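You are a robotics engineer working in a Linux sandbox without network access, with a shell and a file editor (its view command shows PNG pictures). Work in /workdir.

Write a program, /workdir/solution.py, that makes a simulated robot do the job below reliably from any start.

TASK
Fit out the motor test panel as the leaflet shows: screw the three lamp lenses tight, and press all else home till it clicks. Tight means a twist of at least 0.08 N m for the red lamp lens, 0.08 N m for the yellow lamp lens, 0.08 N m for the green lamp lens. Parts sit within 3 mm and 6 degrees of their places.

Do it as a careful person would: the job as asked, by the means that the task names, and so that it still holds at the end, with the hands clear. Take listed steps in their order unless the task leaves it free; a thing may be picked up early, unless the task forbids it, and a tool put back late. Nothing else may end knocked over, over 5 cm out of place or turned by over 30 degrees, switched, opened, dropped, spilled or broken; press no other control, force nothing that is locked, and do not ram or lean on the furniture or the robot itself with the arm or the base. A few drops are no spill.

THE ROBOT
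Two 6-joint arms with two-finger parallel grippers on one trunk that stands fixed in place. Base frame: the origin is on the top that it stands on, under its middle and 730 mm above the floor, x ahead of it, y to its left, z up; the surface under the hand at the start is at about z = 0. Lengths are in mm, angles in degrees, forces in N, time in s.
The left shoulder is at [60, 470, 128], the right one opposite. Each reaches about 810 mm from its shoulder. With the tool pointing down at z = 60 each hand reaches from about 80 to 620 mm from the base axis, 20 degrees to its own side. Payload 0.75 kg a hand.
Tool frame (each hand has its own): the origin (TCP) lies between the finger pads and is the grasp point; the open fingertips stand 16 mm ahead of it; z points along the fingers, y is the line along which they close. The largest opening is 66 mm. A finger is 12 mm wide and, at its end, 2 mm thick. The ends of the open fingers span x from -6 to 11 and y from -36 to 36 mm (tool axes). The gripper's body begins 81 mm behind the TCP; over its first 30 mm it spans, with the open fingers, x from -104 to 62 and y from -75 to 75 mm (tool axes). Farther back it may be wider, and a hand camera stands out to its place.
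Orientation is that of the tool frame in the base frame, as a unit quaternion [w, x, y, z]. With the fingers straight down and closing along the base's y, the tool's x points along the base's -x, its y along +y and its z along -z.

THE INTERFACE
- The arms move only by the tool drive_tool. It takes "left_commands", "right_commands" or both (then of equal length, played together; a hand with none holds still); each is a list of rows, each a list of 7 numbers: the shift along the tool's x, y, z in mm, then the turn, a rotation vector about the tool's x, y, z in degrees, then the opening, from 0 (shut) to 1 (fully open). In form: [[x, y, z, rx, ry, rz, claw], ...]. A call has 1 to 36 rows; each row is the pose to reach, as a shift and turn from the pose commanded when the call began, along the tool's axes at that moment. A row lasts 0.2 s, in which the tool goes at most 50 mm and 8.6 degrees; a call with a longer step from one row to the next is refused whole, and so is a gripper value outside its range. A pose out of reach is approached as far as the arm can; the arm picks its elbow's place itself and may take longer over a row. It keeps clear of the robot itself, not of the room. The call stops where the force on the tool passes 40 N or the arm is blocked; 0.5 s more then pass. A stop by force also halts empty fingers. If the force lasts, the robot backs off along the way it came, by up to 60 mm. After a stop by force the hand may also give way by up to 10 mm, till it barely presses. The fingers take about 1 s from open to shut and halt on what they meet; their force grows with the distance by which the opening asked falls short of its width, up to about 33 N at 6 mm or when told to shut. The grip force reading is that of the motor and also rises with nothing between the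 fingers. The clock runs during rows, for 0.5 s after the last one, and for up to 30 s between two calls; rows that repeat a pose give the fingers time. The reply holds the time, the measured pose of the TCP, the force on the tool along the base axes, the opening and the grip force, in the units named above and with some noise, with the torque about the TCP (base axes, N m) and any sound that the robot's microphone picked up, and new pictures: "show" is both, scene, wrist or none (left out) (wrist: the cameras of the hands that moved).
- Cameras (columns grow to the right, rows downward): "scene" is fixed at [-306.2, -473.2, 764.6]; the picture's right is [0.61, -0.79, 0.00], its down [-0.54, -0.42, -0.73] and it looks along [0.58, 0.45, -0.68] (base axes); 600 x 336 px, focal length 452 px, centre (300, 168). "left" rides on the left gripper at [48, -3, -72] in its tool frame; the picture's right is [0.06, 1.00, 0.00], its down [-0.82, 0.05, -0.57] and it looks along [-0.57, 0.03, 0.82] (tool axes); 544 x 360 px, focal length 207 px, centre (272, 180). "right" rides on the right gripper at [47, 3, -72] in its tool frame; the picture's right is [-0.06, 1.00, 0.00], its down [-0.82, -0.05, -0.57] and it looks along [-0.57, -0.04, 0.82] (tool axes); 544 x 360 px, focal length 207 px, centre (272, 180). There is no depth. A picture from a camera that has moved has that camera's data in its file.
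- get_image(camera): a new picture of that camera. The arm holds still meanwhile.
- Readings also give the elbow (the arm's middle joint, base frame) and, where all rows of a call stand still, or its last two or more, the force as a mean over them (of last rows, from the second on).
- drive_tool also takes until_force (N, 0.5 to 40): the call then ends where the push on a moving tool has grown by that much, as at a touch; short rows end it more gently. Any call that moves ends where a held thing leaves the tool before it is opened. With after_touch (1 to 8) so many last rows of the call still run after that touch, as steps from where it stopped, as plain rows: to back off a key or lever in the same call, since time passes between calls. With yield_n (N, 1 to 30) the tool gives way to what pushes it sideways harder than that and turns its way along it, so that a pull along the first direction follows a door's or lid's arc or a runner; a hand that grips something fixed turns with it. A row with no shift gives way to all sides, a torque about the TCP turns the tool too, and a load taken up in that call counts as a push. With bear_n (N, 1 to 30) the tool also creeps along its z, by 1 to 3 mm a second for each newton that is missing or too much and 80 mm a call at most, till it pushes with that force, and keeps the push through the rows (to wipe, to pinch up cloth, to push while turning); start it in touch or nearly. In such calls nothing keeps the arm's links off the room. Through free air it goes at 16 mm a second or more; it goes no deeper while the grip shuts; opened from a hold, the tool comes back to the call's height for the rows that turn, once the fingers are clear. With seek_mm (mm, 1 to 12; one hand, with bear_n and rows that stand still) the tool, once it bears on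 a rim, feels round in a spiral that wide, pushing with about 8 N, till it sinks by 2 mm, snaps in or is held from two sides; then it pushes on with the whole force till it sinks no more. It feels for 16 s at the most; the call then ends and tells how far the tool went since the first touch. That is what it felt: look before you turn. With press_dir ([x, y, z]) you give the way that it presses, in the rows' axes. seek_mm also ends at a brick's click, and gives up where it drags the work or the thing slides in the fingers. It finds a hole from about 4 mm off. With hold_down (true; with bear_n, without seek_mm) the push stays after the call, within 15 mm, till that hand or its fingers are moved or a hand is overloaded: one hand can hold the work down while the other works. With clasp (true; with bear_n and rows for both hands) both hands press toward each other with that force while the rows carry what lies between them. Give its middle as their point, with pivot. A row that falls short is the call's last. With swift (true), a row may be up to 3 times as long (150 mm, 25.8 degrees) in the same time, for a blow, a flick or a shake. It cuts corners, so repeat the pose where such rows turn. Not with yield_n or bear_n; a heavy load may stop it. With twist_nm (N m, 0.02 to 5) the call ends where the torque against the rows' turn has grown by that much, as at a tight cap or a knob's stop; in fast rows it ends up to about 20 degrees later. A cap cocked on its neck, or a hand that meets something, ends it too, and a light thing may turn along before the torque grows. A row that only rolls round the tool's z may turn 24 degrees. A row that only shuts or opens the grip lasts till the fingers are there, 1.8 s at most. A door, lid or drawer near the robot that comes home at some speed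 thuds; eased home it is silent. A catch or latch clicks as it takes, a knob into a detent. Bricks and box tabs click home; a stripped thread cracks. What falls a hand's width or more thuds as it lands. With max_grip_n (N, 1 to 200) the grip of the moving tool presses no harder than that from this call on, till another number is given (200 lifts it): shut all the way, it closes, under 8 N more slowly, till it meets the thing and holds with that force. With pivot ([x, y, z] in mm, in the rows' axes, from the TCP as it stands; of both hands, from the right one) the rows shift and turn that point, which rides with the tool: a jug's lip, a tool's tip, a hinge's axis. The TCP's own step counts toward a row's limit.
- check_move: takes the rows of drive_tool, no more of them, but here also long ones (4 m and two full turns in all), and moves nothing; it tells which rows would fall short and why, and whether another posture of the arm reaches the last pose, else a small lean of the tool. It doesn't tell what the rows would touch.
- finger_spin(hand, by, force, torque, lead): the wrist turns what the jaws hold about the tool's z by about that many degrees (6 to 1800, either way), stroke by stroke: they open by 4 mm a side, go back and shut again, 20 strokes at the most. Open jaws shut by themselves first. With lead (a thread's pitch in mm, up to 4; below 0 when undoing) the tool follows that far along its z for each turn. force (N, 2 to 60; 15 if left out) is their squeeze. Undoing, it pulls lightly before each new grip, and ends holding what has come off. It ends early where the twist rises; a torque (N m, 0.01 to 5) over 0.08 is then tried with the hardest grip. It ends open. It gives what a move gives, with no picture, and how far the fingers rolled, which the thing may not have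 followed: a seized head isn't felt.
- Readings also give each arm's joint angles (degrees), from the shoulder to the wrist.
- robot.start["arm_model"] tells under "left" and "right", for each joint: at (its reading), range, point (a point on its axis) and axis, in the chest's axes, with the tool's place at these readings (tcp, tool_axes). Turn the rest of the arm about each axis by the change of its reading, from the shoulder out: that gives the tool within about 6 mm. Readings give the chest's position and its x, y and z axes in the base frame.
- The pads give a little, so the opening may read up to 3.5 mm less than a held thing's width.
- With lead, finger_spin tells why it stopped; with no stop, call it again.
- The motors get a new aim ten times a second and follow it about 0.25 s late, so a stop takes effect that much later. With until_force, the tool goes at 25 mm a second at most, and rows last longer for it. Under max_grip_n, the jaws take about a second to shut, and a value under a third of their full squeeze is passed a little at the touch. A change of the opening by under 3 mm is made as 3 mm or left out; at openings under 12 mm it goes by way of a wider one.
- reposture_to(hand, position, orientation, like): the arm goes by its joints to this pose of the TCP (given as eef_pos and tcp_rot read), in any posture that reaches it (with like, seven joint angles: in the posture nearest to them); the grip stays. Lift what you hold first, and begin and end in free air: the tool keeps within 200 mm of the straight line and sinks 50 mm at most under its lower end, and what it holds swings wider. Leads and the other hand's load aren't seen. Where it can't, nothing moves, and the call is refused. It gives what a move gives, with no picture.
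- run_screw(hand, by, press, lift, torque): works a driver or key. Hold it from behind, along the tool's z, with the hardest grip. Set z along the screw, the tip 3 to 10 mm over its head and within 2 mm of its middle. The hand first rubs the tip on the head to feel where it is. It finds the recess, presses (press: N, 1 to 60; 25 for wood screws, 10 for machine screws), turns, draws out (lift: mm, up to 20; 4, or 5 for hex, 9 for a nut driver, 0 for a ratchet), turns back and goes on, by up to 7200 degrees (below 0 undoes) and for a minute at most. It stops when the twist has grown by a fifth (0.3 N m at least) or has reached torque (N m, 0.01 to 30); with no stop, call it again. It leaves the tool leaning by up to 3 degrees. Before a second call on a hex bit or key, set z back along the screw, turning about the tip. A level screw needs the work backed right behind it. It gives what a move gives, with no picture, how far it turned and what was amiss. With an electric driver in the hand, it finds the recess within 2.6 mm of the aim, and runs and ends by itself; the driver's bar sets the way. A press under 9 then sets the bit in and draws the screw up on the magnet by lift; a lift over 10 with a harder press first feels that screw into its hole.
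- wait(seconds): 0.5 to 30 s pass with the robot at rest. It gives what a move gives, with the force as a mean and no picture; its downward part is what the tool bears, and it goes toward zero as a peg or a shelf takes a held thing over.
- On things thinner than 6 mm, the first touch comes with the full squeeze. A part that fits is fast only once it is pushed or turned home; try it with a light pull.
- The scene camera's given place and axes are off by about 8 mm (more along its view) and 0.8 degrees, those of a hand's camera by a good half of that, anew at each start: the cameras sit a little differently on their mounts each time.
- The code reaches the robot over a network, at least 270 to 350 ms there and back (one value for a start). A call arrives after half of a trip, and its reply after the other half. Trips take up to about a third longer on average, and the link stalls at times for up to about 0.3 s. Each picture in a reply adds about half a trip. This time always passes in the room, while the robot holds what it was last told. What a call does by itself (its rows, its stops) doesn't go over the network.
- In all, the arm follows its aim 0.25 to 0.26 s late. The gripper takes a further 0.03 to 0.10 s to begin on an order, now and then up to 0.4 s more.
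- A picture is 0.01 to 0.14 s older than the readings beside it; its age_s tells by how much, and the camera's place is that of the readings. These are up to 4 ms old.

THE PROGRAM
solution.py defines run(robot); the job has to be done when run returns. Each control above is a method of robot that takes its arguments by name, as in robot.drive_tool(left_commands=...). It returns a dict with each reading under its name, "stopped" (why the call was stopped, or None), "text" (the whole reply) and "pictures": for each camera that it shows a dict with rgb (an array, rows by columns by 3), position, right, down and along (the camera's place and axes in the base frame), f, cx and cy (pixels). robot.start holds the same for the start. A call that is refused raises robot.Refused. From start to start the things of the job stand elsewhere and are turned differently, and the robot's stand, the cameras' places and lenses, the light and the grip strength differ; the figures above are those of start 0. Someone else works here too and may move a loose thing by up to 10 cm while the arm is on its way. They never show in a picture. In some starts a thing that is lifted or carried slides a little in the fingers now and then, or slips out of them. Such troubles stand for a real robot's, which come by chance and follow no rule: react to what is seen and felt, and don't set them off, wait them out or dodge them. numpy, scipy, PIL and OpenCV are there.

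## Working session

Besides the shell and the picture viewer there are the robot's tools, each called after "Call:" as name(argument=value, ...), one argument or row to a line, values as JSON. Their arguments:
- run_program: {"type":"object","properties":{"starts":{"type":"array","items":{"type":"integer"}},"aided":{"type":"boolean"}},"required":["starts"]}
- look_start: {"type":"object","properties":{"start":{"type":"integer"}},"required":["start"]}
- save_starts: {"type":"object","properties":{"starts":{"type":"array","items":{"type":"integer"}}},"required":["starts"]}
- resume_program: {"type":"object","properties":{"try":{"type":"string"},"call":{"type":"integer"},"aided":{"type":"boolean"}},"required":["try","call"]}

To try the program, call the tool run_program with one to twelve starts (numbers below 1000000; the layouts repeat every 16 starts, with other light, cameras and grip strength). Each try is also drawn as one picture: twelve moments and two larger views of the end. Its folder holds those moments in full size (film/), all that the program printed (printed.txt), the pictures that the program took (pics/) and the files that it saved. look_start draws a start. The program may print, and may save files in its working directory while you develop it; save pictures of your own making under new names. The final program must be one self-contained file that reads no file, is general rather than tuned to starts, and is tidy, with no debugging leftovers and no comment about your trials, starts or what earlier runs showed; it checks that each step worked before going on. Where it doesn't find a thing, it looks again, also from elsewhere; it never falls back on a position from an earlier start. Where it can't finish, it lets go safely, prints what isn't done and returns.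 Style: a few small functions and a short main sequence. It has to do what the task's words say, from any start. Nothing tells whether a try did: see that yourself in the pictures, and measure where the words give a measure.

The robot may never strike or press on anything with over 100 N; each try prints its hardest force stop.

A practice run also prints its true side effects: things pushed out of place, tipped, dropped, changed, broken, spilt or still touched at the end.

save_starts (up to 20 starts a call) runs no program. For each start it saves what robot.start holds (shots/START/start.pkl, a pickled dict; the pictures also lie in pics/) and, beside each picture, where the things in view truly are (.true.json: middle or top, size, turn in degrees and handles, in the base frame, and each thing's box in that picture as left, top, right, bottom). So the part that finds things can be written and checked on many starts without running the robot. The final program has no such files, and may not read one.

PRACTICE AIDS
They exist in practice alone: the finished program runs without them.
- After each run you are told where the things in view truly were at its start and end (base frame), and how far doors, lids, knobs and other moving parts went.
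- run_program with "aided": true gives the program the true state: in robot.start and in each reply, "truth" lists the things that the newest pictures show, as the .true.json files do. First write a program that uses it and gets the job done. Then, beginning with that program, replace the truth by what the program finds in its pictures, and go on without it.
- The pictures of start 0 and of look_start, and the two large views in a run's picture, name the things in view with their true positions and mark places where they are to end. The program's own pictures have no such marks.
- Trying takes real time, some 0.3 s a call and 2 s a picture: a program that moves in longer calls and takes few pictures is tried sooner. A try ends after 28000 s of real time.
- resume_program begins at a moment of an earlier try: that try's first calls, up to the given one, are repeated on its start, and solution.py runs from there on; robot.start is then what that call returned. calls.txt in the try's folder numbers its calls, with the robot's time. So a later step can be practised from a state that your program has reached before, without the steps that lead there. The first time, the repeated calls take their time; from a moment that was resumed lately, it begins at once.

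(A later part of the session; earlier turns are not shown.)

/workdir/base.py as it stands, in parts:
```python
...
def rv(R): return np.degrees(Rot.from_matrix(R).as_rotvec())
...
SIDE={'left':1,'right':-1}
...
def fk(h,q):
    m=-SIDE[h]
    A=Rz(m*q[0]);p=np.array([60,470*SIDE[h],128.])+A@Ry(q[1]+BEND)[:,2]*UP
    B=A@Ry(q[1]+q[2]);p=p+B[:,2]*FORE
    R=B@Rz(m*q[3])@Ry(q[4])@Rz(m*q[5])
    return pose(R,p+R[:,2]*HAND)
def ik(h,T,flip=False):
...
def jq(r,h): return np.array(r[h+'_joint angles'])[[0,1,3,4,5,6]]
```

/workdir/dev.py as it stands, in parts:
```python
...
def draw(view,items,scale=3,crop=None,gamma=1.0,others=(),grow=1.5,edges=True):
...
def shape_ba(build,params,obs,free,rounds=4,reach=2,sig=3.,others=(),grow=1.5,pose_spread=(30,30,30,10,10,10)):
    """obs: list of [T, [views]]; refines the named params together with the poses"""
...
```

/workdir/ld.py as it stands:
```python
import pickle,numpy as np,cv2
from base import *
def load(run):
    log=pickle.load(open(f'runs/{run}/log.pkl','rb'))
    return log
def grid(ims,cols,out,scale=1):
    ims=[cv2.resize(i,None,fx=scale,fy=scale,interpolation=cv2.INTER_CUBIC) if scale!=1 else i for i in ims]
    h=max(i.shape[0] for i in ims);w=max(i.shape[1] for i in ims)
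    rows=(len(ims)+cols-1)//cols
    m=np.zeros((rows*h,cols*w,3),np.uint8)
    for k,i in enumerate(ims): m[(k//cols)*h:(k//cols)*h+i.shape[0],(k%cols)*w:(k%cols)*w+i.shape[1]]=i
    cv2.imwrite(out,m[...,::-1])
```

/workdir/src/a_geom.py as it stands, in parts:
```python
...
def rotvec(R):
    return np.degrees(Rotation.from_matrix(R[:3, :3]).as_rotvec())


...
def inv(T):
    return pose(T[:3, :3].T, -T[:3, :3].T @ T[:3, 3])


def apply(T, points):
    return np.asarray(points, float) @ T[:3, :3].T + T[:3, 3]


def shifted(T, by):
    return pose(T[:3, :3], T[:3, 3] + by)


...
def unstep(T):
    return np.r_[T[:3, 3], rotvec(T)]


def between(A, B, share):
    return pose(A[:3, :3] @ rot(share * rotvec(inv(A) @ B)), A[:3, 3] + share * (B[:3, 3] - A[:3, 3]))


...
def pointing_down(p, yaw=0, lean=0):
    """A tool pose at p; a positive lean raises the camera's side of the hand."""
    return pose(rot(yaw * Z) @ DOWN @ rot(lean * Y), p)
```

View /workdir/v/a.png

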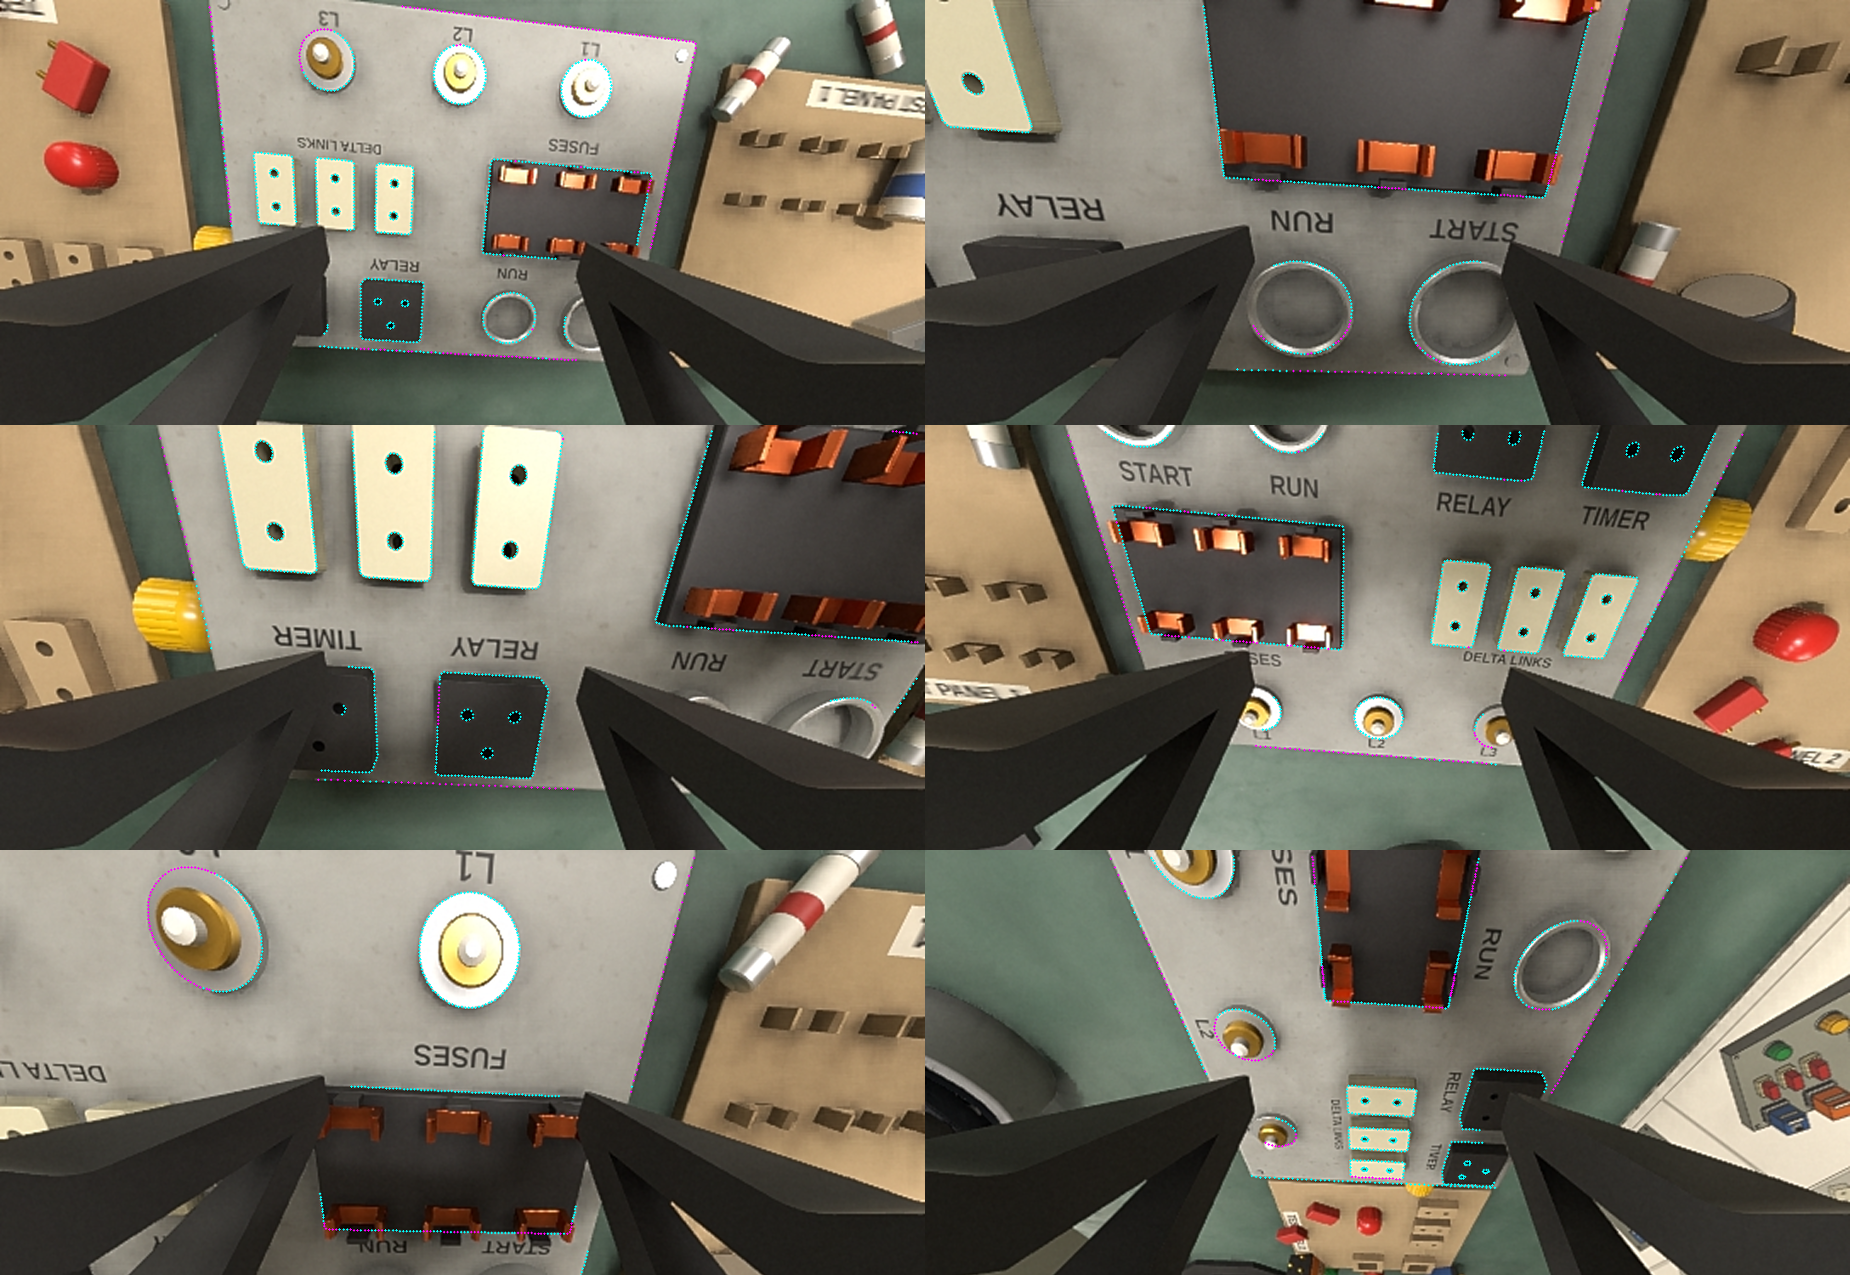

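```bash
cd /workdir
cat > g3.py <<'E'
from ld import *
np.set_printoptions(suppress=True,precision=3,linewidth=200)
def jac(h,q):
    T=fk(h,q);J=np.zeros((6,6))
    for j in range(6):
        d=np.zeros(6);d[j]=.01;U=fk(h,q+d);J[:3,j]=(U[:3,3]-T[:3,3])/np.radians(.01)/1000;J[3:,j]=rv(U[:3,:3]@T[:3,:3].T)/.01
    return J
rows=[];d=[]
for run in ('004_start0','004_start5','004_start10','004_start14'):
  for r in load(run):
    if r['kind']=='pic':continue
    h=r['h'];q=jq(r,h);qc=min([ik(h,r['cmd'],f) for f in (0,1)],key=lambda a:np.abs(a-q).max())
    tau=jac(h,q).T@np.r_[r[h+'_contact_force'],r[h+'_torque']]
    rows.append((run,h,q,q-qc,tau));d.append(np.r_[fk(h,q)[:3,3]-r[h+'_eef_pos']]*[1,SIDE[h],1])
print(np.mean(d,0),np.std(d,0))
for run in ('004_start0','004_start5','004_start10','004_start14'):
  R=[r for r in rows if r[0]==run];print(run)
  q=np.array([r[2] for r in R]);e=np.array([r[3] for r in R]);tau=np.array([r[4] for r in R])
  s=lambda a:np.sin(np.radians(a))
  for j in range(6):
    A=[tau[:,j],np.ones(len(q))]
    if j==1:A+=[s(q[:,1]+11.3),s(q[:,1]+q[:,2])]
    if j==2:A+=[s(q[:,1]+q[:,2])]
    if j in(1,2,4):A+=[s(q[:,1]+q[:,2]+q[:,4])]
    A=np.array(A).T;x=np.linalg.lstsq(A,e[:,j],rcond=None)[0]
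    print(' ',j,'kp',round(57.3/x[0],1),x,'res',np.std(e[:,j]-A@x).round(3),'tau range',np.percentile(tau[:,j],[3,97]),'e',np.percentile(e[:,j],[3,97]))
E
python3 g3.py
```

```text
[ 0.248 -0.308 -0.165] [0.268 0.251 0.298]
004_start0
  0 kp 267.7 [0.214 0.058] res 0.12 tau range [-1.227  0.562] e [-0.238  0.294]
  1 kp 1866.4 [  0.031  23.133  -0.878 -22.331  -2.003] res 0.509 tau range [-1.76   2.258] e [0.417 2.304]
  2 kp 415.0 [ 0.138  3.655 -3.512 -0.579] res 0.167 tau range [-4.308  4.713] e [-0.376  0.927]
  3 kp 1348.5 [ 0.042 -0.033] res 0.14 tau range [-0.239  0.326] e [-0.2    0.357]
  4 kp -599.9 [-0.096  0.029  0.539] res 0.226 tau range [-2.686  3.08 ] e [-0.453  0.477]
  5 kp 15.9 [ 3.605 -0.045] res 0.162 tau range [-0.042  0.057] e [-0.536  0.249]
004_start5
  0 kp 219.4 [0.261 0.   ] res 0.11 tau range [-0.536  0.439] e [-0.237  0.237]
  1 kp 1530.7 [ 0.037 10.469 -2.395 -9.392 -3.36 ] res 0.481 tau range [-1.509  1.706] e [0.172 1.896]
  2 kp 463.3 [ 0.124  5.708 -5.759 -1.026] res 0.159 tau range [-4.062  4.443] e [-0.313  0.883]
  3 kp -395.4 [-0.145 -0.091] res 0.066 tau range [-0.287  0.277] e [-0.12  0.1 ]
  4 kp -839.8 [-0.068  0.067  0.626] res 0.151 tau range [-2.426  2.364] e [-0.259  0.342]
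  5 kp 17.4 [3.295 0.003] res 0.142 tau range [-0.059  0.055] e [-0.284  0.297]
004_start10
  0 kp 270.9 [0.211 0.025] res 0.125 tau range [-0.972  0.515] e [-0.236  0.289]
  1 kp 999.5 [  0.057  13.141  -1.618 -12.169  -1.184] res 0.549 tau range [-1.447  2.318] e [0.115 2.231]
  2 kp 406.7 [ 0.141 -0.706  0.948 -0.118] res 0.161 tau range [-4.403  5.037] e [-0.452  0.908]
  3 kp 260.0 [ 0.22  -0.056] res 0.184 tau range [-0.251  0.428] e [-0.103  0.438]
  4 kp -794.4 [-0.072  0.082  0.154] res 0.134 tau range [-2.565  3.04 ] e [-0.18   0.397]
  5 kp 38.3 [ 1.496 -0.071] res 0.209 tau range [-0.07   0.049] e [-0.51   0.397]
004_start14
  0 kp 605.8 [ 0.095 -0.021] res 0.145 tau range [-1.294  0.582] e [-0.231  0.256]
  1 kp 2847.1 [ 0.02   9.937 -0.861 -8.813  0.423] res 0.644 tau range [-1.224  2.181] e [0.168 2.418]
  2 kp 464.9 [ 0.123  3.079 -3.006 -1.178] res 0.142 tau range [-4.186  5.09 ] e [-0.364  0.772]
  3 kp -164.8 [-0.348  0.067] res 0.107 tau range [-0.183  0.287] e [-0.1    0.107]
  4 kp -812.6 [-0.071  0.145  0.816] res 0.194 tau range [-2.61  3.36] e [-0.285  0.453]
  5 kp 14.7 [ 3.905 -0.177] res 0.194 tau range [-0.061  0.04 ] e [-0.445  0.386]
```

```bash
cd /workdir; cat > src/b_kin.py <<'E'
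# ---------------------------------------------------------------- the arms' joints
SIDE = {'left': 1, 'right': -1}
UPPER_ARM, FOREARM, HAND_LENGTH, ELBOW_BEND = 305.85, 300.0, 199.75, 11.23
JOINT_LOW, JOINT_HIGH = np.array([-150, -60, 14, -120, 14, -168]), np.array([150, 64, 168, 120, 121, 168])


def shoulder(side):
    return np.array([60.0, 470.0 * side, 128.0])


def turns(degrees, i, j):
    """Rotation matrices, one for each angle, that turn axis i toward axis j."""
    a = np.radians(degrees)
    R = np.zeros(np.shape(a) + (3, 3)) + np.eye(3)
    R[..., i, i] = R[..., j, j] = np.cos(a)
    R[..., j, i], R[..., i, j] = np.sin(a), -np.sin(a)
    return R


def links(side, q):
    """Elbow, wrist and tool pose for joint angles q (one set or many)."""
    waist = turns(-side * q[..., 0], 0, 1)
    elbow = shoulder(side) + UPPER_ARM * (waist @ turns(q[..., 1] + ELBOW_BEND, 2, 0))[..., 2]
    forearm = waist @ turns(q[..., 1] + q[..., 2], 2, 0)
    wrist = elbow + FOREARM * forearm[..., 2]
    T = np.zeros(q.shape[:-1] + (4, 4)) + np.eye(4)
    T[..., :3, :3] = forearm @ turns(-side * q[..., 3], 0, 1) @ turns(q[..., 4], 2, 0) @ turns(-side * q[..., 5], 0, 1)
    T[..., :3, 3] = wrist + HAND_LENGTH * T[..., :3, 2]
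    return elbow, wrist, T


def forward(side, q):
    return links(side, q)[2]


def inverse(side, T):
    """Joint angles for tool poses (one or many); out of reach the arm comes out stretched."""
    w = T[..., :3, 3] - HAND_LENGTH * T[..., :3, 2] - shoulder(side)
    out = np.hypot(w[..., 0], w[..., 1])
    far = np.clip(np.hypot(out, w[..., 2]), 20, UPPER_ARM + FOREARM - 0.01)
    waist = np.degrees(np.arctan2(w[..., 1], w[..., 0]))
    bend = np.degrees(np.arccos((far ** 2 - UPPER_ARM ** 2 - FOREARM ** 2) / (2 * UPPER_ARM * FOREARM)))
    upper = np.degrees(np.arctan2(out, w[..., 2]) - np.arccos((far ** 2 + UPPER_ARM ** 2 - FOREARM ** 2) / (2 * UPPER_ARM * far)))
    W = turns(-upper - bend, 2, 0) @ turns(-waist, 0, 1) @ T[..., :3, :3]
    roll, pitch, spin = np.degrees([np.arctan2(W[..., 1, 2], W[..., 0, 2]), np.arccos(np.clip(W[..., 2, 2], -1, 1)),
                                    np.arctan2(W[..., 2, 1], -W[..., 2, 0])])
    return np.stack([-side * waist, upper - ELBOW_BEND, bend + ELBOW_BEND, -side * roll, pitch, -side * spin], -1)


def joint_room(q):
    """Degrees left to the nearest joint limit."""
    return np.minimum(q - JOINT_LOW, JOINT_HIGH - q).min(-1)


def jacobian(side, q):
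    """Shift and turn of the tool, in base axes, for a degree of each joint."""
    T, moved = forward(side, q), forward(side, q + 0.01 * np.eye(6))
    spin = moved[:, :3, :3] @ T[:3, :3].T
    return np.c_[moved[:, :3, 3] - T[:3, 3], np.degrees(spin[:, [2, 0, 1], [1, 2, 0]])].T / 0.01


E
cat > x_cal.py <<'E'
import pickle,time
FR=np.array([0.23,0.8,0.6,0.15,0.3,0.4])
def sag(q):
    s=lambda a:np.sin(np.radians(a))
    return np.array([0,0.7+0.9*s(q[1]+11),0.35,0,0,0])
class A:
    def __init__(s,robot,h,log):
        s.r,s.h,s.side,s.log=robot,h,SIDE[h],log
        s.read(robot.start)
        T=forward(s.side,s.q-sag(s.q));x=Rotation.from_matrix(T[:3,:3]).as_quat()
        s.read(robot.reposture_to(hand=h,position=T[:3,3].tolist(),orientation=x[[3,0,1,2]].tolist()));s.cmd=T
    def read(s,r): s.q=np.array(r[s.h+'_joint angles'])[[0,1,3,4,5,6]]
    def go(s,T,tag,claw=1.,show='wrist'):
        q=inverse(s.side,T)
        if joint_room(q)<0: return
        q0=s.q.copy();d=q-q0
        A_,B_=forward(s.side,q0),forward(s.side,q)
        ts=np.linspace(0,1,21);Ts=forward(s.side,q0+ts[:,None]*d)
        n=int(np.ceil(max(1,sum(np.linalg.norm(np.diff(Ts[:,:3,3],axis=0),axis=1))/40,sum(np.linalg.norm(rotvec(inv(a)@b)) for a,b in zip(Ts,Ts[1:]))/7.5)))
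        sg=np.clip(d/.05,-1,1)
        qs=[q0+d*k/n for k in range(1,n+1)]
        cm=[a-sag(a)+FR*sg for a in qs];cm+=[cm[-1]]*2+[q-sag(q)]
        Ts=[]
        for c in cm:
            U=forward(s.side,c);V=Ts[-1] if Ts else s.cmd;x=unstep(inv(V)@U)
            m=int(np.ceil(max(1,np.linalg.norm(x[:3])/49,np.linalg.norm(x[3:])/8.4)))
            Ts+=[between(V,U,k/m) for k in range(1,m+1)]
        t=time.time()
        while Ts:
            # rotation vectors stay under a half turn within a call
            k=len(Ts) if len(Ts)<=20 else 20 if len(Ts)>25 else len(Ts)-5
            part,Ts=Ts[:k],Ts[k:]
            r=s.r.drive_tool(**{s.h+'_commands':[[*unstep(inv(s.cmd)@U).tolist(),claw] for U in part]},show='none' if Ts else show)
            s.cmd=part[-1];s.read(r)
            if r['stopped']: print(tag,r['stopped'])
        r.update(tag=tag,h=s.h,q0=q0,qd=q,qc=cm[-2],qr=cm[-1],real=time.time()-t);s.log.append(r)
        return r
def run(robot):
    log=[];t0=time.time()
    arms={h:A(robot,h,log) for h in SIDE}
    P=np.array([t for t in robot.start['truth'] if t['name']=='test panel'][0]['centre']);P[2]=0
    rng=np.random.default_rng(int(robot.start['left_eef_pos'][0]*10))
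    arms['right'].go(pointing_down((250,-400,270)),'park',show='none')
    for h,a in arms.items():
        s=a.side
        for x in (170,320,440):
            a.go(pointing_down((x,P[1]+s*320,270),0,5),'survey')
        for c in (.5,1.): a.go(pointing_down((300,P[1]+s*200,200),0,5),'claw',c)
        n=0
        for k in range(400):
            lean=rng.choice([0,0,0,45,-45,20,-20]);yaw=rng.uniform(-180,180)
            T=pointing_down(P+[rng.uniform(-80,60),rng.uniform(-110,110),rng.uniform(125,170)],yaw,lean)
            q=inverse(s,T)
            if joint_room(q)<3 or np.abs(q-a.q).max()>130: continue
            el,wr,Ts=links(s,a.q+np.linspace(0,1,12)[:,None]*(q-a.q))
            if wr[:,0].max()>440 or Ts[:,2,3].min()<120 or Ts[:,0,3].max()>440 or (Ts[:,0,3]-110*Ts[:,0,0]-120*Ts[:,0,2]).max()>490 or wr[:,0].min()<150: continue
            cam=apply(T,[48,0,-72]);way=T[:3,:3]@[-.3,0,.95];hit=cam+way*(cam[2]-35)/-way[2]
            if np.abs(hit-P)[0]>80 or np.abs(hit-P)[1]>120: continue
            a.go(T,'cal');n+=1
            if n%4==0:
                for m in (3,1):
                    a.go(shifted(forward(s,a.q),rng.normal(size=3)*m),'fine',show='none')
            if n==13: break
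        a.go(shifted(forward(s,a.q),(0,0,60)),'up',show='none')
        a.go(pointing_down((250,s*430,270)),'park',show='none')
    pickle.dump(log,open('log.pkl','wb'))
    print(round(t0),round(time.time()-t0))
E
cat src/a_geom.py src/b_kin.py x_cal.py > solution.py; (for i in $(seq 40); do sleep 15; top -bn1 | head -12 | cut -c1-100; done > top.txt 2>&1 &)
```

```text
(no output)
```

Call:
run_program(
  starts=[16,1,2,3,4,5,6,7,8,9,10,11],
  aided=true,
)

```text
start 16: the program ran to its end; ended at 155 s after 57 calls; force stops 0; side effects: none; picture: runs/005_start16/film.png
truly, at the start (base frame, mm): cartridge fuse middle [344.0, 235.0, 16.0], turned 83.0 degrees; cartridge fuse middle [148.0, 327.0, 7.0], turned 131.0 degrees; cartridge fuse middle [187.0, 240.0, 16.0], turned -121.0 degrees; fuse cover middle [353.0, 449.0, 31.0], turned -66.0 degrees; black capacitor middle [371.0, 285.0, 27.0], turned 117.0 degrees; white capacitor middle [239.0, 378.0, 24.0], turned -97.0 degrees; link plug middle [282.0, -387.0, 7.0], turned 142.0 degrees; link plug middle [223.0, -183.0, 16.0], turned -107.0 degrees; link plug middle [186.0, -239.0, 16.0], turned 98.0 degrees; orange relay middle [189.0, -327.0, 26.0], turned -92.0 degrees; blue timer middle [389.0, -355.0, 26.0], turned -57.0 degrees; red lamp lens middle [275.0, -183.0, 22.0], turned 15.0 degrees; yellow lamp lens middle [321.0, -104.0, 13.0], turned -2.0 degrees; green lamp lens middle [217.0, -379.0, 13.0], turned 146.0 degrees; test panel middle [280.0, 50.0, 26.0], turned -90.0 degrees; relay board middle [285.0, -245.0, 10.0], turned -90.0 degrees
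truly, at the end (base frame, mm): cartridge fuse middle [187.0, 240.0, 16.0], turned -121.0 degrees; fuse cover middle [353.0, 449.0, 31.0], turned -66.0 degrees; black capacitor middle [371.0, 285.0, 27.0], turned 117.0 degrees; white capacitor middle [239.0, 378.0, 24.0], turned -97.0 degrees; link plug middle [282.0, -387.0, 7.0], turned 142.0 degrees; link plug middle [223.0, -183.0, 16.0], turned -107.0 degrees; link plug middle [186.0, -239.0, 16.0], turned 98.0 degrees; orange relay middle [189.0, -327.0, 26.0], turned -92.0 degrees; blue timer middle [389.0, -355.0, 26.0], turned -57.0 degrees; red lamp lens middle [275.0, -183.0, 22.0], turned 15.0 degrees; yellow lamp lens middle [321.0, -104.0, 13.0], turned -2.0 degrees; green lamp lens middle [217.0, -379.0, 13.0], turned 146.0 degrees; fuse board middle [285.0, 345.0, 12.0], turned -90.0 degrees; relay board middle [285.0, -245.0, 10.0], turned -90.0 degrees
1798383669 270

start 1: the program ran to its end; ended at 146 s after 54 calls; force stops 0; side effects: none; picture: runs/005_start1/film.png
truly, at the start (base frame, mm): cartridge fuse middle [234.0, 204.0, 16.0], turned 6.0 degrees; cartridge fuse middle [160.0, 192.0, 7.0], turned -164.0 degrees; cartridge fuse middle [211.0, 405.0, 16.0], turned 48.0 degrees; fuse cover middle [404.0, 416.0, 27.0], turned -135.0 degrees; black capacitor middle [314.0, 202.0, 27.0], turned 110.0 degrees; white capacitor middle [285.0, 405.0, 24.0], turned 87.0 degrees; link plug middle [153.0, -328.0, 7.0], turned 167.0 degrees; link plug middle [166.0, -201.0, 9.0], turned -180.0 degrees; link plug middle [277.0, -353.0, 26.0], turned 137.0 degrees; orange relay middle [353.0, -432.0, 17.0], turned -11.0 degrees; blue timer middle [277.0, -235.0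, 26.0], turned 155.0 degrees; red lamp lens middle [210.0, -364.0, 22.0], turned -2.0 degrees; yellow lamp lens middle [412.0, -202.0, 13.0], turned 17.0 degrees; green lamp lens middle [410.0, -424.0, 13.0], turned -174.0 degrees; test panel middle [280.0, 0.0, 26.0], turned -90.0 degrees; test panel leaflet middle [570.0, -36.0, 133.0], turned -90.0 degrees
truly, at the end (base frame, mm): cartridge fuse middle [160.0, 192.0, 7.0], turned -164.0 degrees; cartridge fuse middle [211.0, 405.0, 16.0], turned 48.0 degrees; fuse cover middle [404.0, 416.0, 27.0], turned -135.0 degrees; black capacitor middle [314.0, 202.0, 27.0], turned 110.0 degrees; white capacitor middle [285.0, 405.0, 24.0], turned 87.0 degrees; link plug middle [153.0, -328.0, 7.0], turned 167.0 degrees; link plug middle [166.0, -201.0, 9.0], turned -180.0 degrees; link plug middle [277.0, -353.0, 26.0], turned 137.0 degrees; orange relay middle [353.0, -432.0, 17.0], turned -11.0 degrees; blue timer middle [277.0, -235.0, 26.0], turned 155.0 degrees; red lamp lens middle [210.0, -364.0, 22.0], turned -2.0 degrees; yellow lamp lens middle [412.0, -202.0, 13.0], turned 17.0 degrees; green lamp lens middle [410.0, -424.0, 13.0], turned -174.0 degrees; fuse board middle [289.0, 296.0, 12.0], turned -92.0 degrees; relay board middle [285.0, -295.0, 10.0], turned -90.0 degrees
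1798383659 261

start 2: the program ran to its end; ended at 148 s after 58 calls; force stops 0; side effects: none; picture: runs/005_start2/film.png
truly, at the start (base frame, mm): cartridge fuse middle [191.0, 395.0, 7.0], turned -12.0 degrees; cartridge fuse middle [225.0, 421.0, 16.0], turned 5.0 degrees; cartridge fuse middle [391.0, 301.0, 16.0], turned 11.0 degrees; fuse cover middle [328.0, 425.0, 31.0], turned 108.0 degrees; black capacitor middle [332.0, 238.0, 27.0], turned 16.0 degrees; white capacitor middle [446.0, 445.0, 20.0], turned 54.0 degrees; link plug middle [293.0, -381.0, 7.0], turned -99.0 degrees; link plug middle [211.0, -184.0, 16.0], turned -160.0 degrees; link plug middle [143.0, -208.0, 7.0], turned 163.0 degrees; orange relay middle [420.0, -321.0, 22.0], turned 26.0 degrees; blue timer middle [128.0, -313.0, 17.0], turned -168.0 degrees; red lamp lens middle [270.0, -158.0, 22.0], turned -132.0 degrees; yellow lamp lens middle [415.0, -257.0, 13.0], turned -107.0 degrees; green lamp lens middle [204.0, -376.0, 13.0], turned 58.0 degrees; test panel middle [280.0, 50.0, 26.0], turned -90.0 degrees; relay board middle [285.0, -245.0, 10.0], turned -90.0 degrees
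truly, at the end (base frame, mm): cartridge fuse middle [191.0, 395.0, 7.0], turned -12.0 degrees; cartridge fuse middle [225.0, 421.0, 16.0], turned 5.0 degrees; cartridge fuse middle [391.0, 301.0, 16.0], turned 11.0 degrees; fuse cover middle [328.0, 425.0, 31.0], turned 108.0 degrees; black capacitor middle [332.0, 238.0, 27.0], turned 16.0 degrees; white capacitor middle [446.0, 445.0, 20.0], turned 54.0 degrees; link plug middle [293.0, -381.0, 7.0], turned -99.0 degrees; link plug middle [211.0, -184.0, 16.0], turned -160.0 degrees; link plug middle [143.0, -208.0, 7.0], turned 163.0 degrees; orange relay middle [420.0, -321.0, 22.0], turned 26.0 degrees; blue timer middle [128.0, -313.0, 17.0], turned -168.0 degrees; red lamp lens middle [270.0, -158.0, 22.0], turned -132.0 degrees; yellow lamp lens middle [415.0, -257.0, 13.0], turned -107.0 degrees; green lamp lens middle [204.0, -376.0, 13.0], turned 58.0 degrees; fuse board middle [318.0, 350.0, 12.0], turned -88.0 degrees; relay board middle [285.0, -245.0, 10.0], turned -90.0 degrees
1798383545 315

start 3: the program ran to its end; ended at 162 s after 58 calls; force stops 0; side effects: none; picture: runs/005_start3/film.png
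truly, at the start (base frame, mm): cartridge fuse middle [372.0, 208.0, 16.0], turned 2.0 degrees; cartridge fuse middle [270.0, 429.0, 13.0], turned 175.0 degrees; cartridge fuse middle [257.0, 318.0, 16.0], turned 134.0 degrees; fuse cover middle [386.0, 372.0, 31.0], turned -76.0 degrees; black capacitor middle [251.0, 255.0, 27.0], turned -34.0 degrees; white capacitor middle [415.0, 246.0, 24.0], turned 126.0 degrees; link plug middle [277.0, -309.0, 16.0], turned -161.0 degrees; link plug middle [408.0, -328.0, 16.0], turned 58.0 degrees; link plug middle [472.0, -429.0, 7.0], turned -4.0 degrees; orange relay middle [219.0, -258.0, 25.0], turned -174.0 degrees; blue timer middle [345.0, -264.0, 26.0], turned 16.0 degrees; red lamp lens middle [251.0, -383.0, 22.0], turned 168.0 degrees; yellow lamp lens middle [288.0, -241.0, 22.0], turned -141.0 degrees; green lamp lens middle [445.0, -258.0, 22.0], turned -134.0 degrees; test panel middle [330.0, 0.0, 26.0], turned -90.0 degrees; relay board middle [341.0, -309.0, 10.0], turned -84.0 degrees
truly, at the end (base frame, mm): cartridge fuse middle [372.0, 208.0, 16.0], turned 2.0 degrees; cartridge fuse middle [270.0, 429.0, 13.0], turned 175.0 degrees; cartridge fuse middle [257.0, 318.0, 16.0], turned 134.0 degrees; fuse cover middle [386.0, 372.0, 31.0], turned -76.0 degrees; black capacitor middle [251.0, 255.0, 27.0], turned -34.0 degrees; white capacitor middle [415.0, 246.0, 24.0], turned 126.0 degrees; link plug middle [277.0, -309.0, 16.0], turned -161.0 degrees; link plug middle [408.0, -328.0, 16.0], turned 58.0 degrees; link plug middle [472.0, -429.0, 7.0], turned -4.0 degrees; orange relay middle [219.0, -258.0, 25.0], turned -174.0 degrees; blue timer middle [345.0, -264.0, 26.0], turned 16.0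 degrees; red lamp lens middle [251.0, -383.0, 22.0], turned 168.0 degrees; yellow lamp lens middle [288.0, -241.0, 22.0], turned -141.0 degrees; green lamp lens middle [445.0, -258.0, 22.0], turned -134.0 degrees; relay board middle [341.0, -309.0, 10.0], turned -84.0 degrees; fuse board middle [358.0, 304.0, 12.0], turned -89.0 degrees
1798383541 312

start 4: the program ran to its end; ended at 153 s after 58 calls; force stops 0; side effects: none; picture: runs/005_start4/film.png
truly, at the start (base frame, mm): cartridge fuse middle [230.0, 278.0, 16.0], turned 146.0 degrees; cartridge fuse middle [280.0, 233.0, 16.0], turned 169.0 degrees; cartridge fuse middle [369.0, 354.0, 16.0], turned 82.0 degrees; fuse cover middle [449.0, 265.0, 27.0], turned -106.0 degrees; black capacitor middle [360.0, 269.0, 27.0], turned 134.0 degrees; white capacitor middle [277.0, 483.0, 20.0], turned 98.0 degrees; link plug middle [452.0, -214.0, 12.0], turned -5.0 degrees; link plug middle [224.0, -260.0, 16.0], turned 158.0 degrees; link plug middle [197.0, -153.0, 7.0], turned -31.0 degrees; orange relay middle [288.0, -154.0, 26.0], turned -142.0 degrees; blue timer middle [222.0, -329.0, 26.0], turned 40.0 degrees; red lamp lens middle [319.0, -267.0, 22.0], turned 42.0 degrees; yellow lamp lens middle [278.0, -407.0, 12.0], turned 3.0 degrees; green lamp lens middle [497.0, -311.0, 13.0], turned 76.0 degrees; test panel middle [330.0, 50.0, 26.0], turned -90.0 degrees; relay board middle [322.0, -249.0, 10.0], turned -99.0 degrees
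truly, at the end (base frame, mm): cartridge fuse middle [230.0, 278.0, 16.0], turned 146.0 degrees; cartridge fuse middle [280.0, 233.0, 16.0], turned 169.0 degrees; cartridge fuse middle [369.0, 354.0, 16.0], turned 82.0 degrees; fuse cover middle [449.0, 265.0, 27.0], turned -106.0 degrees; black capacitor middle [360.0, 269.0, 27.0], turned 134.0 degrees; white capacitor middle [277.0, 483.0, 20.0], turned 98.0 degrees; link plug middle [452.0, -214.0, 12.0], turned -5.0 degrees; link plug middle [224.0, -260.0, 16.0], turned 158.0 degrees; link plug middle [197.0, -153.0, 7.0], turned -31.0 degrees; orange relay middle [288.0, -154.0, 26.0], turned -142.0 degrees; blue timer middle [222.0, -329.0, 26.0], turned 40.0 degrees; red lamp lens middle [319.0, -267.0, 22.0], turned 42.0 degrees; yellow lamp lens middle [278.0, -407.0, 12.0], turned 3.0 degrees; green lamp lens middle [497.0, -311.0, 13.0], turned 76.0 degrees; fuse board middle [335.0, 345.0, 12.0], turned -90.0 degrees; relay board middle [322.0, -249.0, 10.0], turned -99.0 degrees
1798383589 308

start 5: the program ran to its end; ended at 155 s after 57 calls; force stops 0; side effects: none; picture: runs/005_start5/film.png
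truly, at the start (base frame, mm): cartridge fuse middle [437.0, 331.0, 7.0], turned 19.0 degrees; cartridge fuse middle [286.0, 445.0, 16.0], turned -31.0 degrees; cartridge fuse middle [240.0, 310.0, 20.0], turned -90.0 degrees; fuse cover middle [380.0, 428.0, 31.0], turned -7.0 degrees; black capacitor middle [308.0, 259.0, 18.0], turned -91.0 degrees; white capacitor middle [198.0, 495.0, 24.0], turned -21.0 degrees; link plug middle [324.0, -269.0, 26.0], turned 98.0 degrees; link plug middle [212.0, -292.0, 16.0], turned -26.0 degrees; link plug middle [417.0, -269.0, 7.0], turned 81.0 degrees; orange relay middle [306.0, -204.0, 26.0], turned 88.0 degrees; blue timer middle [151.0, -223.0, 22.0], turned 175.0 degrees; red lamp lens middle [287.0, -89.0, 22.0], turned -153.0 degrees; yellow lamp lens middle [409.0, -187.0, 17.0], turned 152.0 degrees; green lamp lens middle [276.0, -329.0, 13.0], turned 170.0 degrees; test panel middle [280.0, 100.0, 26.0], turned -90.0 degrees; fuse board middle [285.0, 395.0, 12.0], turned -90.0 degrees
truly, at the end (base frame, mm): cartridge fuse middle [437.0, 331.0, 7.0], turned 19.0 degrees; cartridge fuse middle [286.0, 445.0, 16.0], turned -31.0 degrees; cartridge fuse middle [240.0, 310.0, 20.0], turned -90.0 degrees; fuse cover middle [380.0, 428.0, 31.0], turned -7.0 degrees; black capacitor middle [308.0, 259.0, 18.0], turned -91.0 degrees; white capacitor middle [198.0, 495.0, 24.0], turned -21.0 degrees; link plug middle [324.0, -269.0, 26.0], turned 98.0 degrees; link plug middle [212.0, -292.0, 16.0], turned -26.0 degrees; link plug middle [417.0, -269.0, 7.0], turned 81.0 degrees; orange relay middle [306.0, -204.0, 26.0], turned 88.0 degrees; blue timer middle [151.0, -223.0, 22.0], turned 175.0 degrees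; red lamp lens middle [287.0, -89.0, 22.0], turned -153.0 degrees; yellow lamp lens middle [409.0, -187.0, 17.0], turned 152.0 degrees; green lamp lens middle [276.0, -329.0, 13.0], turned 170.0 degrees; fuse board middle [285.0, 395.0, 12.0], turned -90.0 degrees; relay board middle [285.0, -195.0, 10.0], turned -90.0 degrees
1798383585 321

start 6: the program ran to its end; ended at 149 s after 57 calls; force stops 0; side effects: none; picture: runs/005_start6/film.png
truly, at the start (base frame, mm): cartridge fuse middle [214.0, 227.0, 16.0], turned -177.0 degrees; cartridge fuse middle [288.0, 343.0, 16.0], turned 29.0 degrees; cartridge fuse middle [188.0, 287.0, 12.0], turned -105.0 degrees; fuse cover middle [373.0, 412.0, 31.0], turned -58.0 degrees; black capacitor middle [348.0, 190.0, 27.0], turned 39.0 degrees; white capacitor middle [207.0, 360.0, 24.0], turned 52.0 degrees; link plug middle [425.0, -355.0, 7.0], turned 135.0 degrees; link plug middle [306.0, -184.0, 16.0], turned 133.0 degrees; link plug middle [310.0, -312.0, 16.0], turned -139.0 degrees; orange relay middle [224.0, -438.0, 17.0], turned -19.0 degrees; blue timer middle [182.0, -328.0, 26.0], turned 145.0 degrees; red lamp lens middle [409.0, -409.0, 13.0], turned -171.0 degrees; yellow lamp lens middle [316.0, -404.0, 22.0], turned -143.0 degrees; green lamp lens middle [148.0, -150.0, 12.0], turned -17.0 degrees; test panel middle [280.0, 0.0, 26.0], turned -90.0 degrees; relay board middle [285.0, -295.0, 10.0], turned -90.0 degrees
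truly, at the end (base frame, mm): cartridge fuse middle [214.0, 227.0, 16.0], turned -177.0 degrees; cartridge fuse middle [288.0, 343.0, 16.0], turned 29.0 degrees; cartridge fuse middle [188.0, 287.0, 12.0], turned -105.0 degrees; fuse cover middle [373.0, 412.0, 31.0], turned -58.0 degrees; black capacitor middle [348.0, 190.0, 27.0], turned 39.0 degrees; white capacitor middle [207.0, 360.0, 24.0], turned 52.0 degrees; link plug middle [425.0, -355.0, 7.0], turned 135.0 degrees; link plug middle [306.0, -184.0, 16.0], turned 133.0 degrees; link plug middle [310.0, -312.0, 16.0], turned -139.0 degrees; orange relay middle [224.0, -438.0, 17.0], turned -19.0 degrees; blue timer middle [182.0, -328.0, 26.0], turned 145.0 degrees; red lamp lens middle [409.0, -409.0, 13.0], turned -171.0 degrees; yellow lamp lens middle [316.0, -404.0, 22.0], turned -143.0 degrees; green lamp lens middle [148.0, -150.0, 12.0], turned -17.0 degrees; relay board middle [285.0, -295.0, 10.0], turned -90.0 degrees; fuse board middle [317.0, 299.0, 12.0], turned -87.0 degrees
1798383655 270

start 7: the program ran to its end; ended at 153 s after 54 calls; force stops 0; side effects: none; picture: runs/005_start7/film.png
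truly, at the start (base frame, mm): cartridge fuse middle [294.0, 151.0, 7.0], turned -87.0 degrees; cartridge fuse middle [242.0, 277.0, 16.0], turned -95.0 degrees; cartridge fuse middle [211.0, 421.0, 7.0], turned -54.0 degrees; fuse cover middle [315.0, 388.0, 31.0], turned 36.0 degrees; black capacitor middle [170.0, 233.0, 18.0], turned 176.0 degrees; white capacitor middle [546.0, 366.0, 15.0], turned 38.0 degrees; link plug middle [213.0, -240.0, 9.0], turned 178.0 degrees; link plug middle [352.0, -249.0, 16.0], turned -100.0 degrees; link plug middle [420.0, -319.0, 16.0], turned -74.0 degrees; orange relay middle [230.0, -368.0, 26.0], turned -72.0 degrees; blue timer middle [316.0, -371.0, 40.0], turned -94.0 degrees; red lamp lens middle [333.0, -189.0, 22.0], turned 52.0 degrees; yellow lamp lens middle [327.0, -316.0, 22.0], turned 22.0 degrees; green lamp lens middle [304.0, -244.0, 22.0], turned -16.0 degrees; test panel middle [330.0, 0.0, 26.0], turned -90.0 degrees; relay board middle [330.0, -297.0, 10.0], turned -94.0 degrees
truly, at the end (base frame, mm): cartridge fuse middle [242.0, 277.0, 16.0], turned -95.0 degrees; cartridge fuse middle [211.0, 421.0, 7.0], turned -54.0 degrees; fuse cover middle [315.0, 388.0, 31.0], turned 36.0 degrees; black capacitor middle [170.0, 233.0, 18.0], turned 176.0 degrees; white capacitor middle [546.0, 366.0, 15.0], turned 38.0 degrees; link plug middle [213.0, -240.0, 9.0], turned 178.0 degrees; link plug middle [352.0, -249.0, 16.0], turned -100.0 degrees; link plug middle [420.0, -319.0, 16.0], turned -74.0 degrees; orange relay middle [230.0, -368.0, 26.0], turned -72.0 degrees; blue timer middle [316.0, -371.0, 40.0], turned -94.0 degrees; red lamp lens middle [333.0, -189.0, 22.0], turned 52.0 degrees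; yellow lamp lens middle [327.0, -316.0, 22.0], turned 22.0 degrees; green lamp lens middle [304.0, -244.0, 22.0], turned -16.0 degrees; relay board middle [330.0, -297.0, 10.0], turned -94.0 degrees; fuse board middle [335.0, 295.0, 12.0], turned -90.0 degrees
1798383538 312

start 8: the program ran to its end; ended at 149 s after 55 calls; force stops 0; side effects: none; picture: runs/005_start8/film.png
truly, at the start (base frame, mm): cartridge fuse middle [265.0, 352.0, 19.0], turned -87.0 degrees; cartridge fuse middle [175.0, 358.0, 7.0], turned 7.0 degrees; cartridge fuse middle [326.0, 307.0, 16.0], turned 127.0 degrees; fuse cover middle [446.0, 390.0, 29.0], turned -20.0 degrees; black capacitor middle [421.0, 250.0, 27.0], turned -173.0 degrees; white capacitor middle [331.0, 558.0, 15.0], turned -79.0 degrees; link plug middle [430.0, -180.0, 16.0], turned -9.0 degrees; link plug middle [373.0, -272.0, 16.0], turned -126.0 degrees; link plug middle [243.0, -235.0, 16.0], turned 91.0 degrees; orange relay middle [441.0, -324.0, 26.0], turned -4.0 degrees; blue timer middle [301.0, -235.0, 26.0], turned -40.0 degrees; red lamp lens middle [343.0, -118.0, 17.0], turned 171.0 degrees; yellow lamp lens middle [433.0, -262.0, 22.0], turned -61.0 degrees; green lamp lens middle [206.0, -169.0, 13.0], turned 3.0 degrees; relay board middle [335.0, -245.0, 10.0], turned -90.0 degrees; test panel middle [330.0, 50.0, 26.0], turned -90.0 degrees
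truly, at the end (base frame, mm): cartridge fuse middle [265.0, 352.0, 19.0], turned -87.0 degrees; cartridge fuse middle [175.0, 358.0, 7.0], turned 7.0 degrees; cartridge fuse middle [326.0, 307.0, 16.0], turned 127.0 degrees; fuse cover middle [446.0, 390.0, 29.0], turned -20.0 degrees; black capacitor middle [421.0, 250.0, 27.0], turned -173.0 degrees; white capacitor middle [331.0, 558.0, 15.0], turned -79.0 degrees; link plug middle [430.0, -180.0, 16.0], turned -9.0 degrees; link plug middle [373.0, -272.0, 16.0], turned -126.0 degrees; link plug middle [243.0, -235.0, 16.0], turned 91.0 degrees; orange relay middle [441.0, -324.0, 26.0], turned -4.0 degrees; blue timer middle [301.0, -235.0, 26.0], turned -40.0 degrees; red lamp lens middle [343.0, -118.0, 17.0], turned 171.0 degrees; yellow lamp lens middle [433.0, -262.0, 22.0], turned -61.0 degrees; green lamp lens middle [206.0, -169.0, 13.0], turned 3.0 degrees; fuse board middle [320.0, 351.0, 12.0], turned -86.0 degrees; relay board middle [335.0, -245.0, 10.0], turned -90.0 degrees
1798383598 304

start 9: the program ran to its end; ended at 153 s after 56 calls; force stops 0; side effects: none; picture: runs/005_start9/film.png
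truly, at the start (base frame, mm): cartridge fuse middle [279.0, 156.0, 16.0], turned 39.0 degrees; cartridge fuse middle [407.0, 222.0, 7.0], turned 178.0 degrees; cartridge fuse middle [179.0, 219.0, 16.0], turned -160.0 degrees; fuse cover middle [341.0, 376.0, 31.0], turned -114.0 degrees; black capacitor middle [171.0, 333.0, 27.0], turned 150.0 degrees; white capacitor middle [319.0, 219.0, 24.0], turned -150.0 degrees; link plug middle [388.0, -211.0, 7.0], turned 95.0 degrees; link plug middle [216.0, -487.0, 12.0], turned -111.0 degrees; link plug middle [341.0, -233.0, 12.0], turned 90.0 degrees; orange relay middle [395.0, -433.0, 26.0], turned 17.0 degrees; blue timer middle [302.0, -499.0, 21.0], turned -68.0 degrees; red lamp lens middle [384.0, -369.0, 22.0], turned -176.0 degrees; yellow lamp lens middle [168.0, -262.0, 17.0], turned -76.0 degrees; green lamp lens middle [330.0, -397.0, 22.0], turned 162.0 degrees; test panel middle [280.0, -50.0, 26.0], turned -90.0 degrees; test panel leaflet middle [556.0, -63.0, 133.0], turned -95.0 degrees
truly, at the end (base frame, mm): cartridge fuse middle [279.0, 156.0, 16.0], turned 39.0 degrees; cartridge fuse middle [179.0, 219.0, 16.0], turned -160.0 degrees; fuse cover middle [341.0, 376.0, 31.0], turned -114.0 degrees; white capacitor middle [319.0, 219.0, 24.0], turned -150.0 degrees; link plug middle [388.0, -211.0, 7.0], turned 95.0 degrees; link plug middle [216.0, -487.0, 12.0], turned -111.0 degrees; link plug middle [341.0, -233.0, 12.0], turned 90.0 degrees; orange relay middle [395.0, -433.0, 26.0], turned 17.0 degrees; blue timer middle [302.0, -499.0, 21.0], turned -68.0 degrees; red lamp lens middle [384.0, -369.0, 22.0], turned -176.0 degrees; yellow lamp lens middle [168.0, -262.0, 17.0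], turned -76.0 degrees; green lamp lens middle [330.0, -397.0, 22.0], turned 162.0 degrees; relay board middle [291.0, -358.0, 10.0], turned -90.0 degrees; fuse board middle [276.0, 262.0, 12.0], turned -88.0 degrees
1798383595 314

start 10: the program ran to its end; ended at 119 s after 42 calls; force stops 0; side effects: none; picture: runs/005_start10/film.png
truly, at the start (base frame, mm): cartridge fuse middle [253.0, 438.0, 16.0], turned -95.0 degrees; cartridge fuse middle [219.0, 505.0, 16.0], turned -169.0 degrees; cartridge fuse middle [435.0, 574.0, 7.0], turned 32.0 degrees; fuse cover middle [355.0, 511.0, 31.0], turned -65.0 degrees; black capacitor middle [394.0, 363.0, 27.0], turned 158.0 degrees; white capacitor middle [197.0, 645.0, 15.0], turned -46.0 degrees; link plug middle [365.0, -259.0, 16.0], turned -105.0 degrees; link plug middle [324.0, -94.0, 16.0], turned 168.0 degrees; link plug middle [430.0, -135.0, 16.0], turned -61.0 degrees; orange relay middle [250.0, -215.0, 26.0], turned 2.0 degrees; blue timer middle [475.0, -192.0, 17.0], turned -109.0 degrees; red lamp lens middle [403.0, -15.0, 17.0], turned -89.0 degrees; yellow lamp lens middle [517.0, -40.0, 13.0], turned 96.0 degrees; green lamp lens middle [517.0, -236.0, 13.0], turned -79.0 degrees; test panel leaflet middle [586.0, 213.0, 133.0], turned -90.0 degrees; test panel middle [330.0, 150.0, 26.0], turned -90.0 degrees
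truly, at the end (base frame, mm): cartridge fuse middle [253.0, 438.0, 16.0], turned -95.0 degrees; cartridge fuse middle [219.0, 505.0, 16.0], turned -169.0 degrees; cartridge fuse middle [435.0, 574.0, 7.0], turned 32.0 degrees; fuse cover middle [355.0, 511.0, 31.0], turned -65.0 degrees; black capacitor middle [394.0, 363.0, 27.0], turned 158.0 degrees; white capacitor middle [197.0, 645.0, 15.0], turned -46.0 degrees; link plug middle [365.0, -259.0, 16.0], turned -105.0 degrees; link plug middle [324.0, -94.0, 16.0], turned 168.0 degrees; link plug middle [430.0, -135.0, 16.0], turned -61.0 degrees; orange relay middle [250.0, -215.0, 26.0], turned 2.0 degrees; blue timer middle [475.0, -192.0, 17.0], turned -109.0 degrees; red lamp lens middle [403.0, -15.0, 17.0], turned -89.0 degrees; yellow lamp lens middle [517.0, -40.0, 13.0], turned 96.0 degrees; green lamp lens middle [517.0, -236.0, 13.0], turned -79.0 degrees; fuse board middle [315.0, 457.0, 12.0], turned -86.0 degrees; test panel middle [330.0, 150.0, 26.0], turned -90.0 degrees
1798383543 226

start 11: the program ran to its end; ended at 117 s after 43 calls; force stops 0; side effects: none; picture: runs/005_start11/film.png
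truly, at the start (base frame, mm): cartridge fuse middle [288.0, 499.0, 7.0], turned -49.0 degrees; cartridge fuse middle [344.0, 398.0, 16.0], turned 176.0 degrees; cartridge fuse middle [233.0, 250.0, 16.0], turned 20.0 degrees; fuse cover middle [459.0, 408.0, 29.0], turned -139.0 degrees; black capacitor middle [514.0, 266.0, 18.0], turned 158.0 degrees; white capacitor middle [252.0, 429.0, 24.0], turned -1.0 degrees; link plug middle [338.0, -154.0, 16.0], turned 132.0 degrees; link plug middle [265.0, -372.0, 9.0], turned -90.0 degrees; link plug middle [310.0, -120.0, 9.0], turned 87.0 degrees; orange relay middle [255.0, -291.0, 26.0], turned -13.0 degrees; blue timer middle [435.0, -290.0, 26.0], turned -56.0 degrees; red lamp lens middle [254.0, -113.0, 13.0], turned 179.0 degrees; yellow lamp lens middle [465.0, -361.0, 13.0], turned -96.0 degrees; green lamp lens middle [146.0, -172.0, 13.0], turned 106.0 degrees; test panel middle [330.0, 50.0, 26.0], turned -90.0 degrees; relay board middle [335.0, -245.0, 10.0], turned -90.0 degrees
truly, at the end (base frame, mm): cartridge fuse middle [288.0, 499.0, 7.0], turned -49.0 degrees; cartridge fuse middle [344.0, 398.0, 16.0], turned 176.0 degrees; fuse cover middle [459.0, 408.0, 29.0], turned -139.0 degrees; black capacitor middle [514.0, 266.0, 18.0], turned 158.0 degrees; white capacitor middle [252.0, 429.0, 24.0], turned -1.0 degrees; link plug middle [338.0, -154.0, 16.0], turned 132.0 degrees; link plug middle [265.0, -372.0, 9.0], turned -90.0 degrees; link plug middle [310.0, -120.0, 9.0], turned 87.0 degrees; orange relay middle [255.0, -291.0, 26.0], turned -13.0 degrees; blue timer middle [435.0, -290.0, 26.0], turned -56.0 degrees; red lamp lens middle [254.0, -113.0, 13.0], turned 179.0 degrees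; yellow lamp lens middle [465.0, -361.0, 13.0], turned -96.0 degrees; green lamp lens middle [146.0, -172.0, 13.0], turned 106.0 degrees; fuse board middle [329.0, 341.0, 12.0], turned -93.0 degrees; relay board middle [335.0, -245.0, 10.0], turned -90.0 degrees
1798383670 222
```

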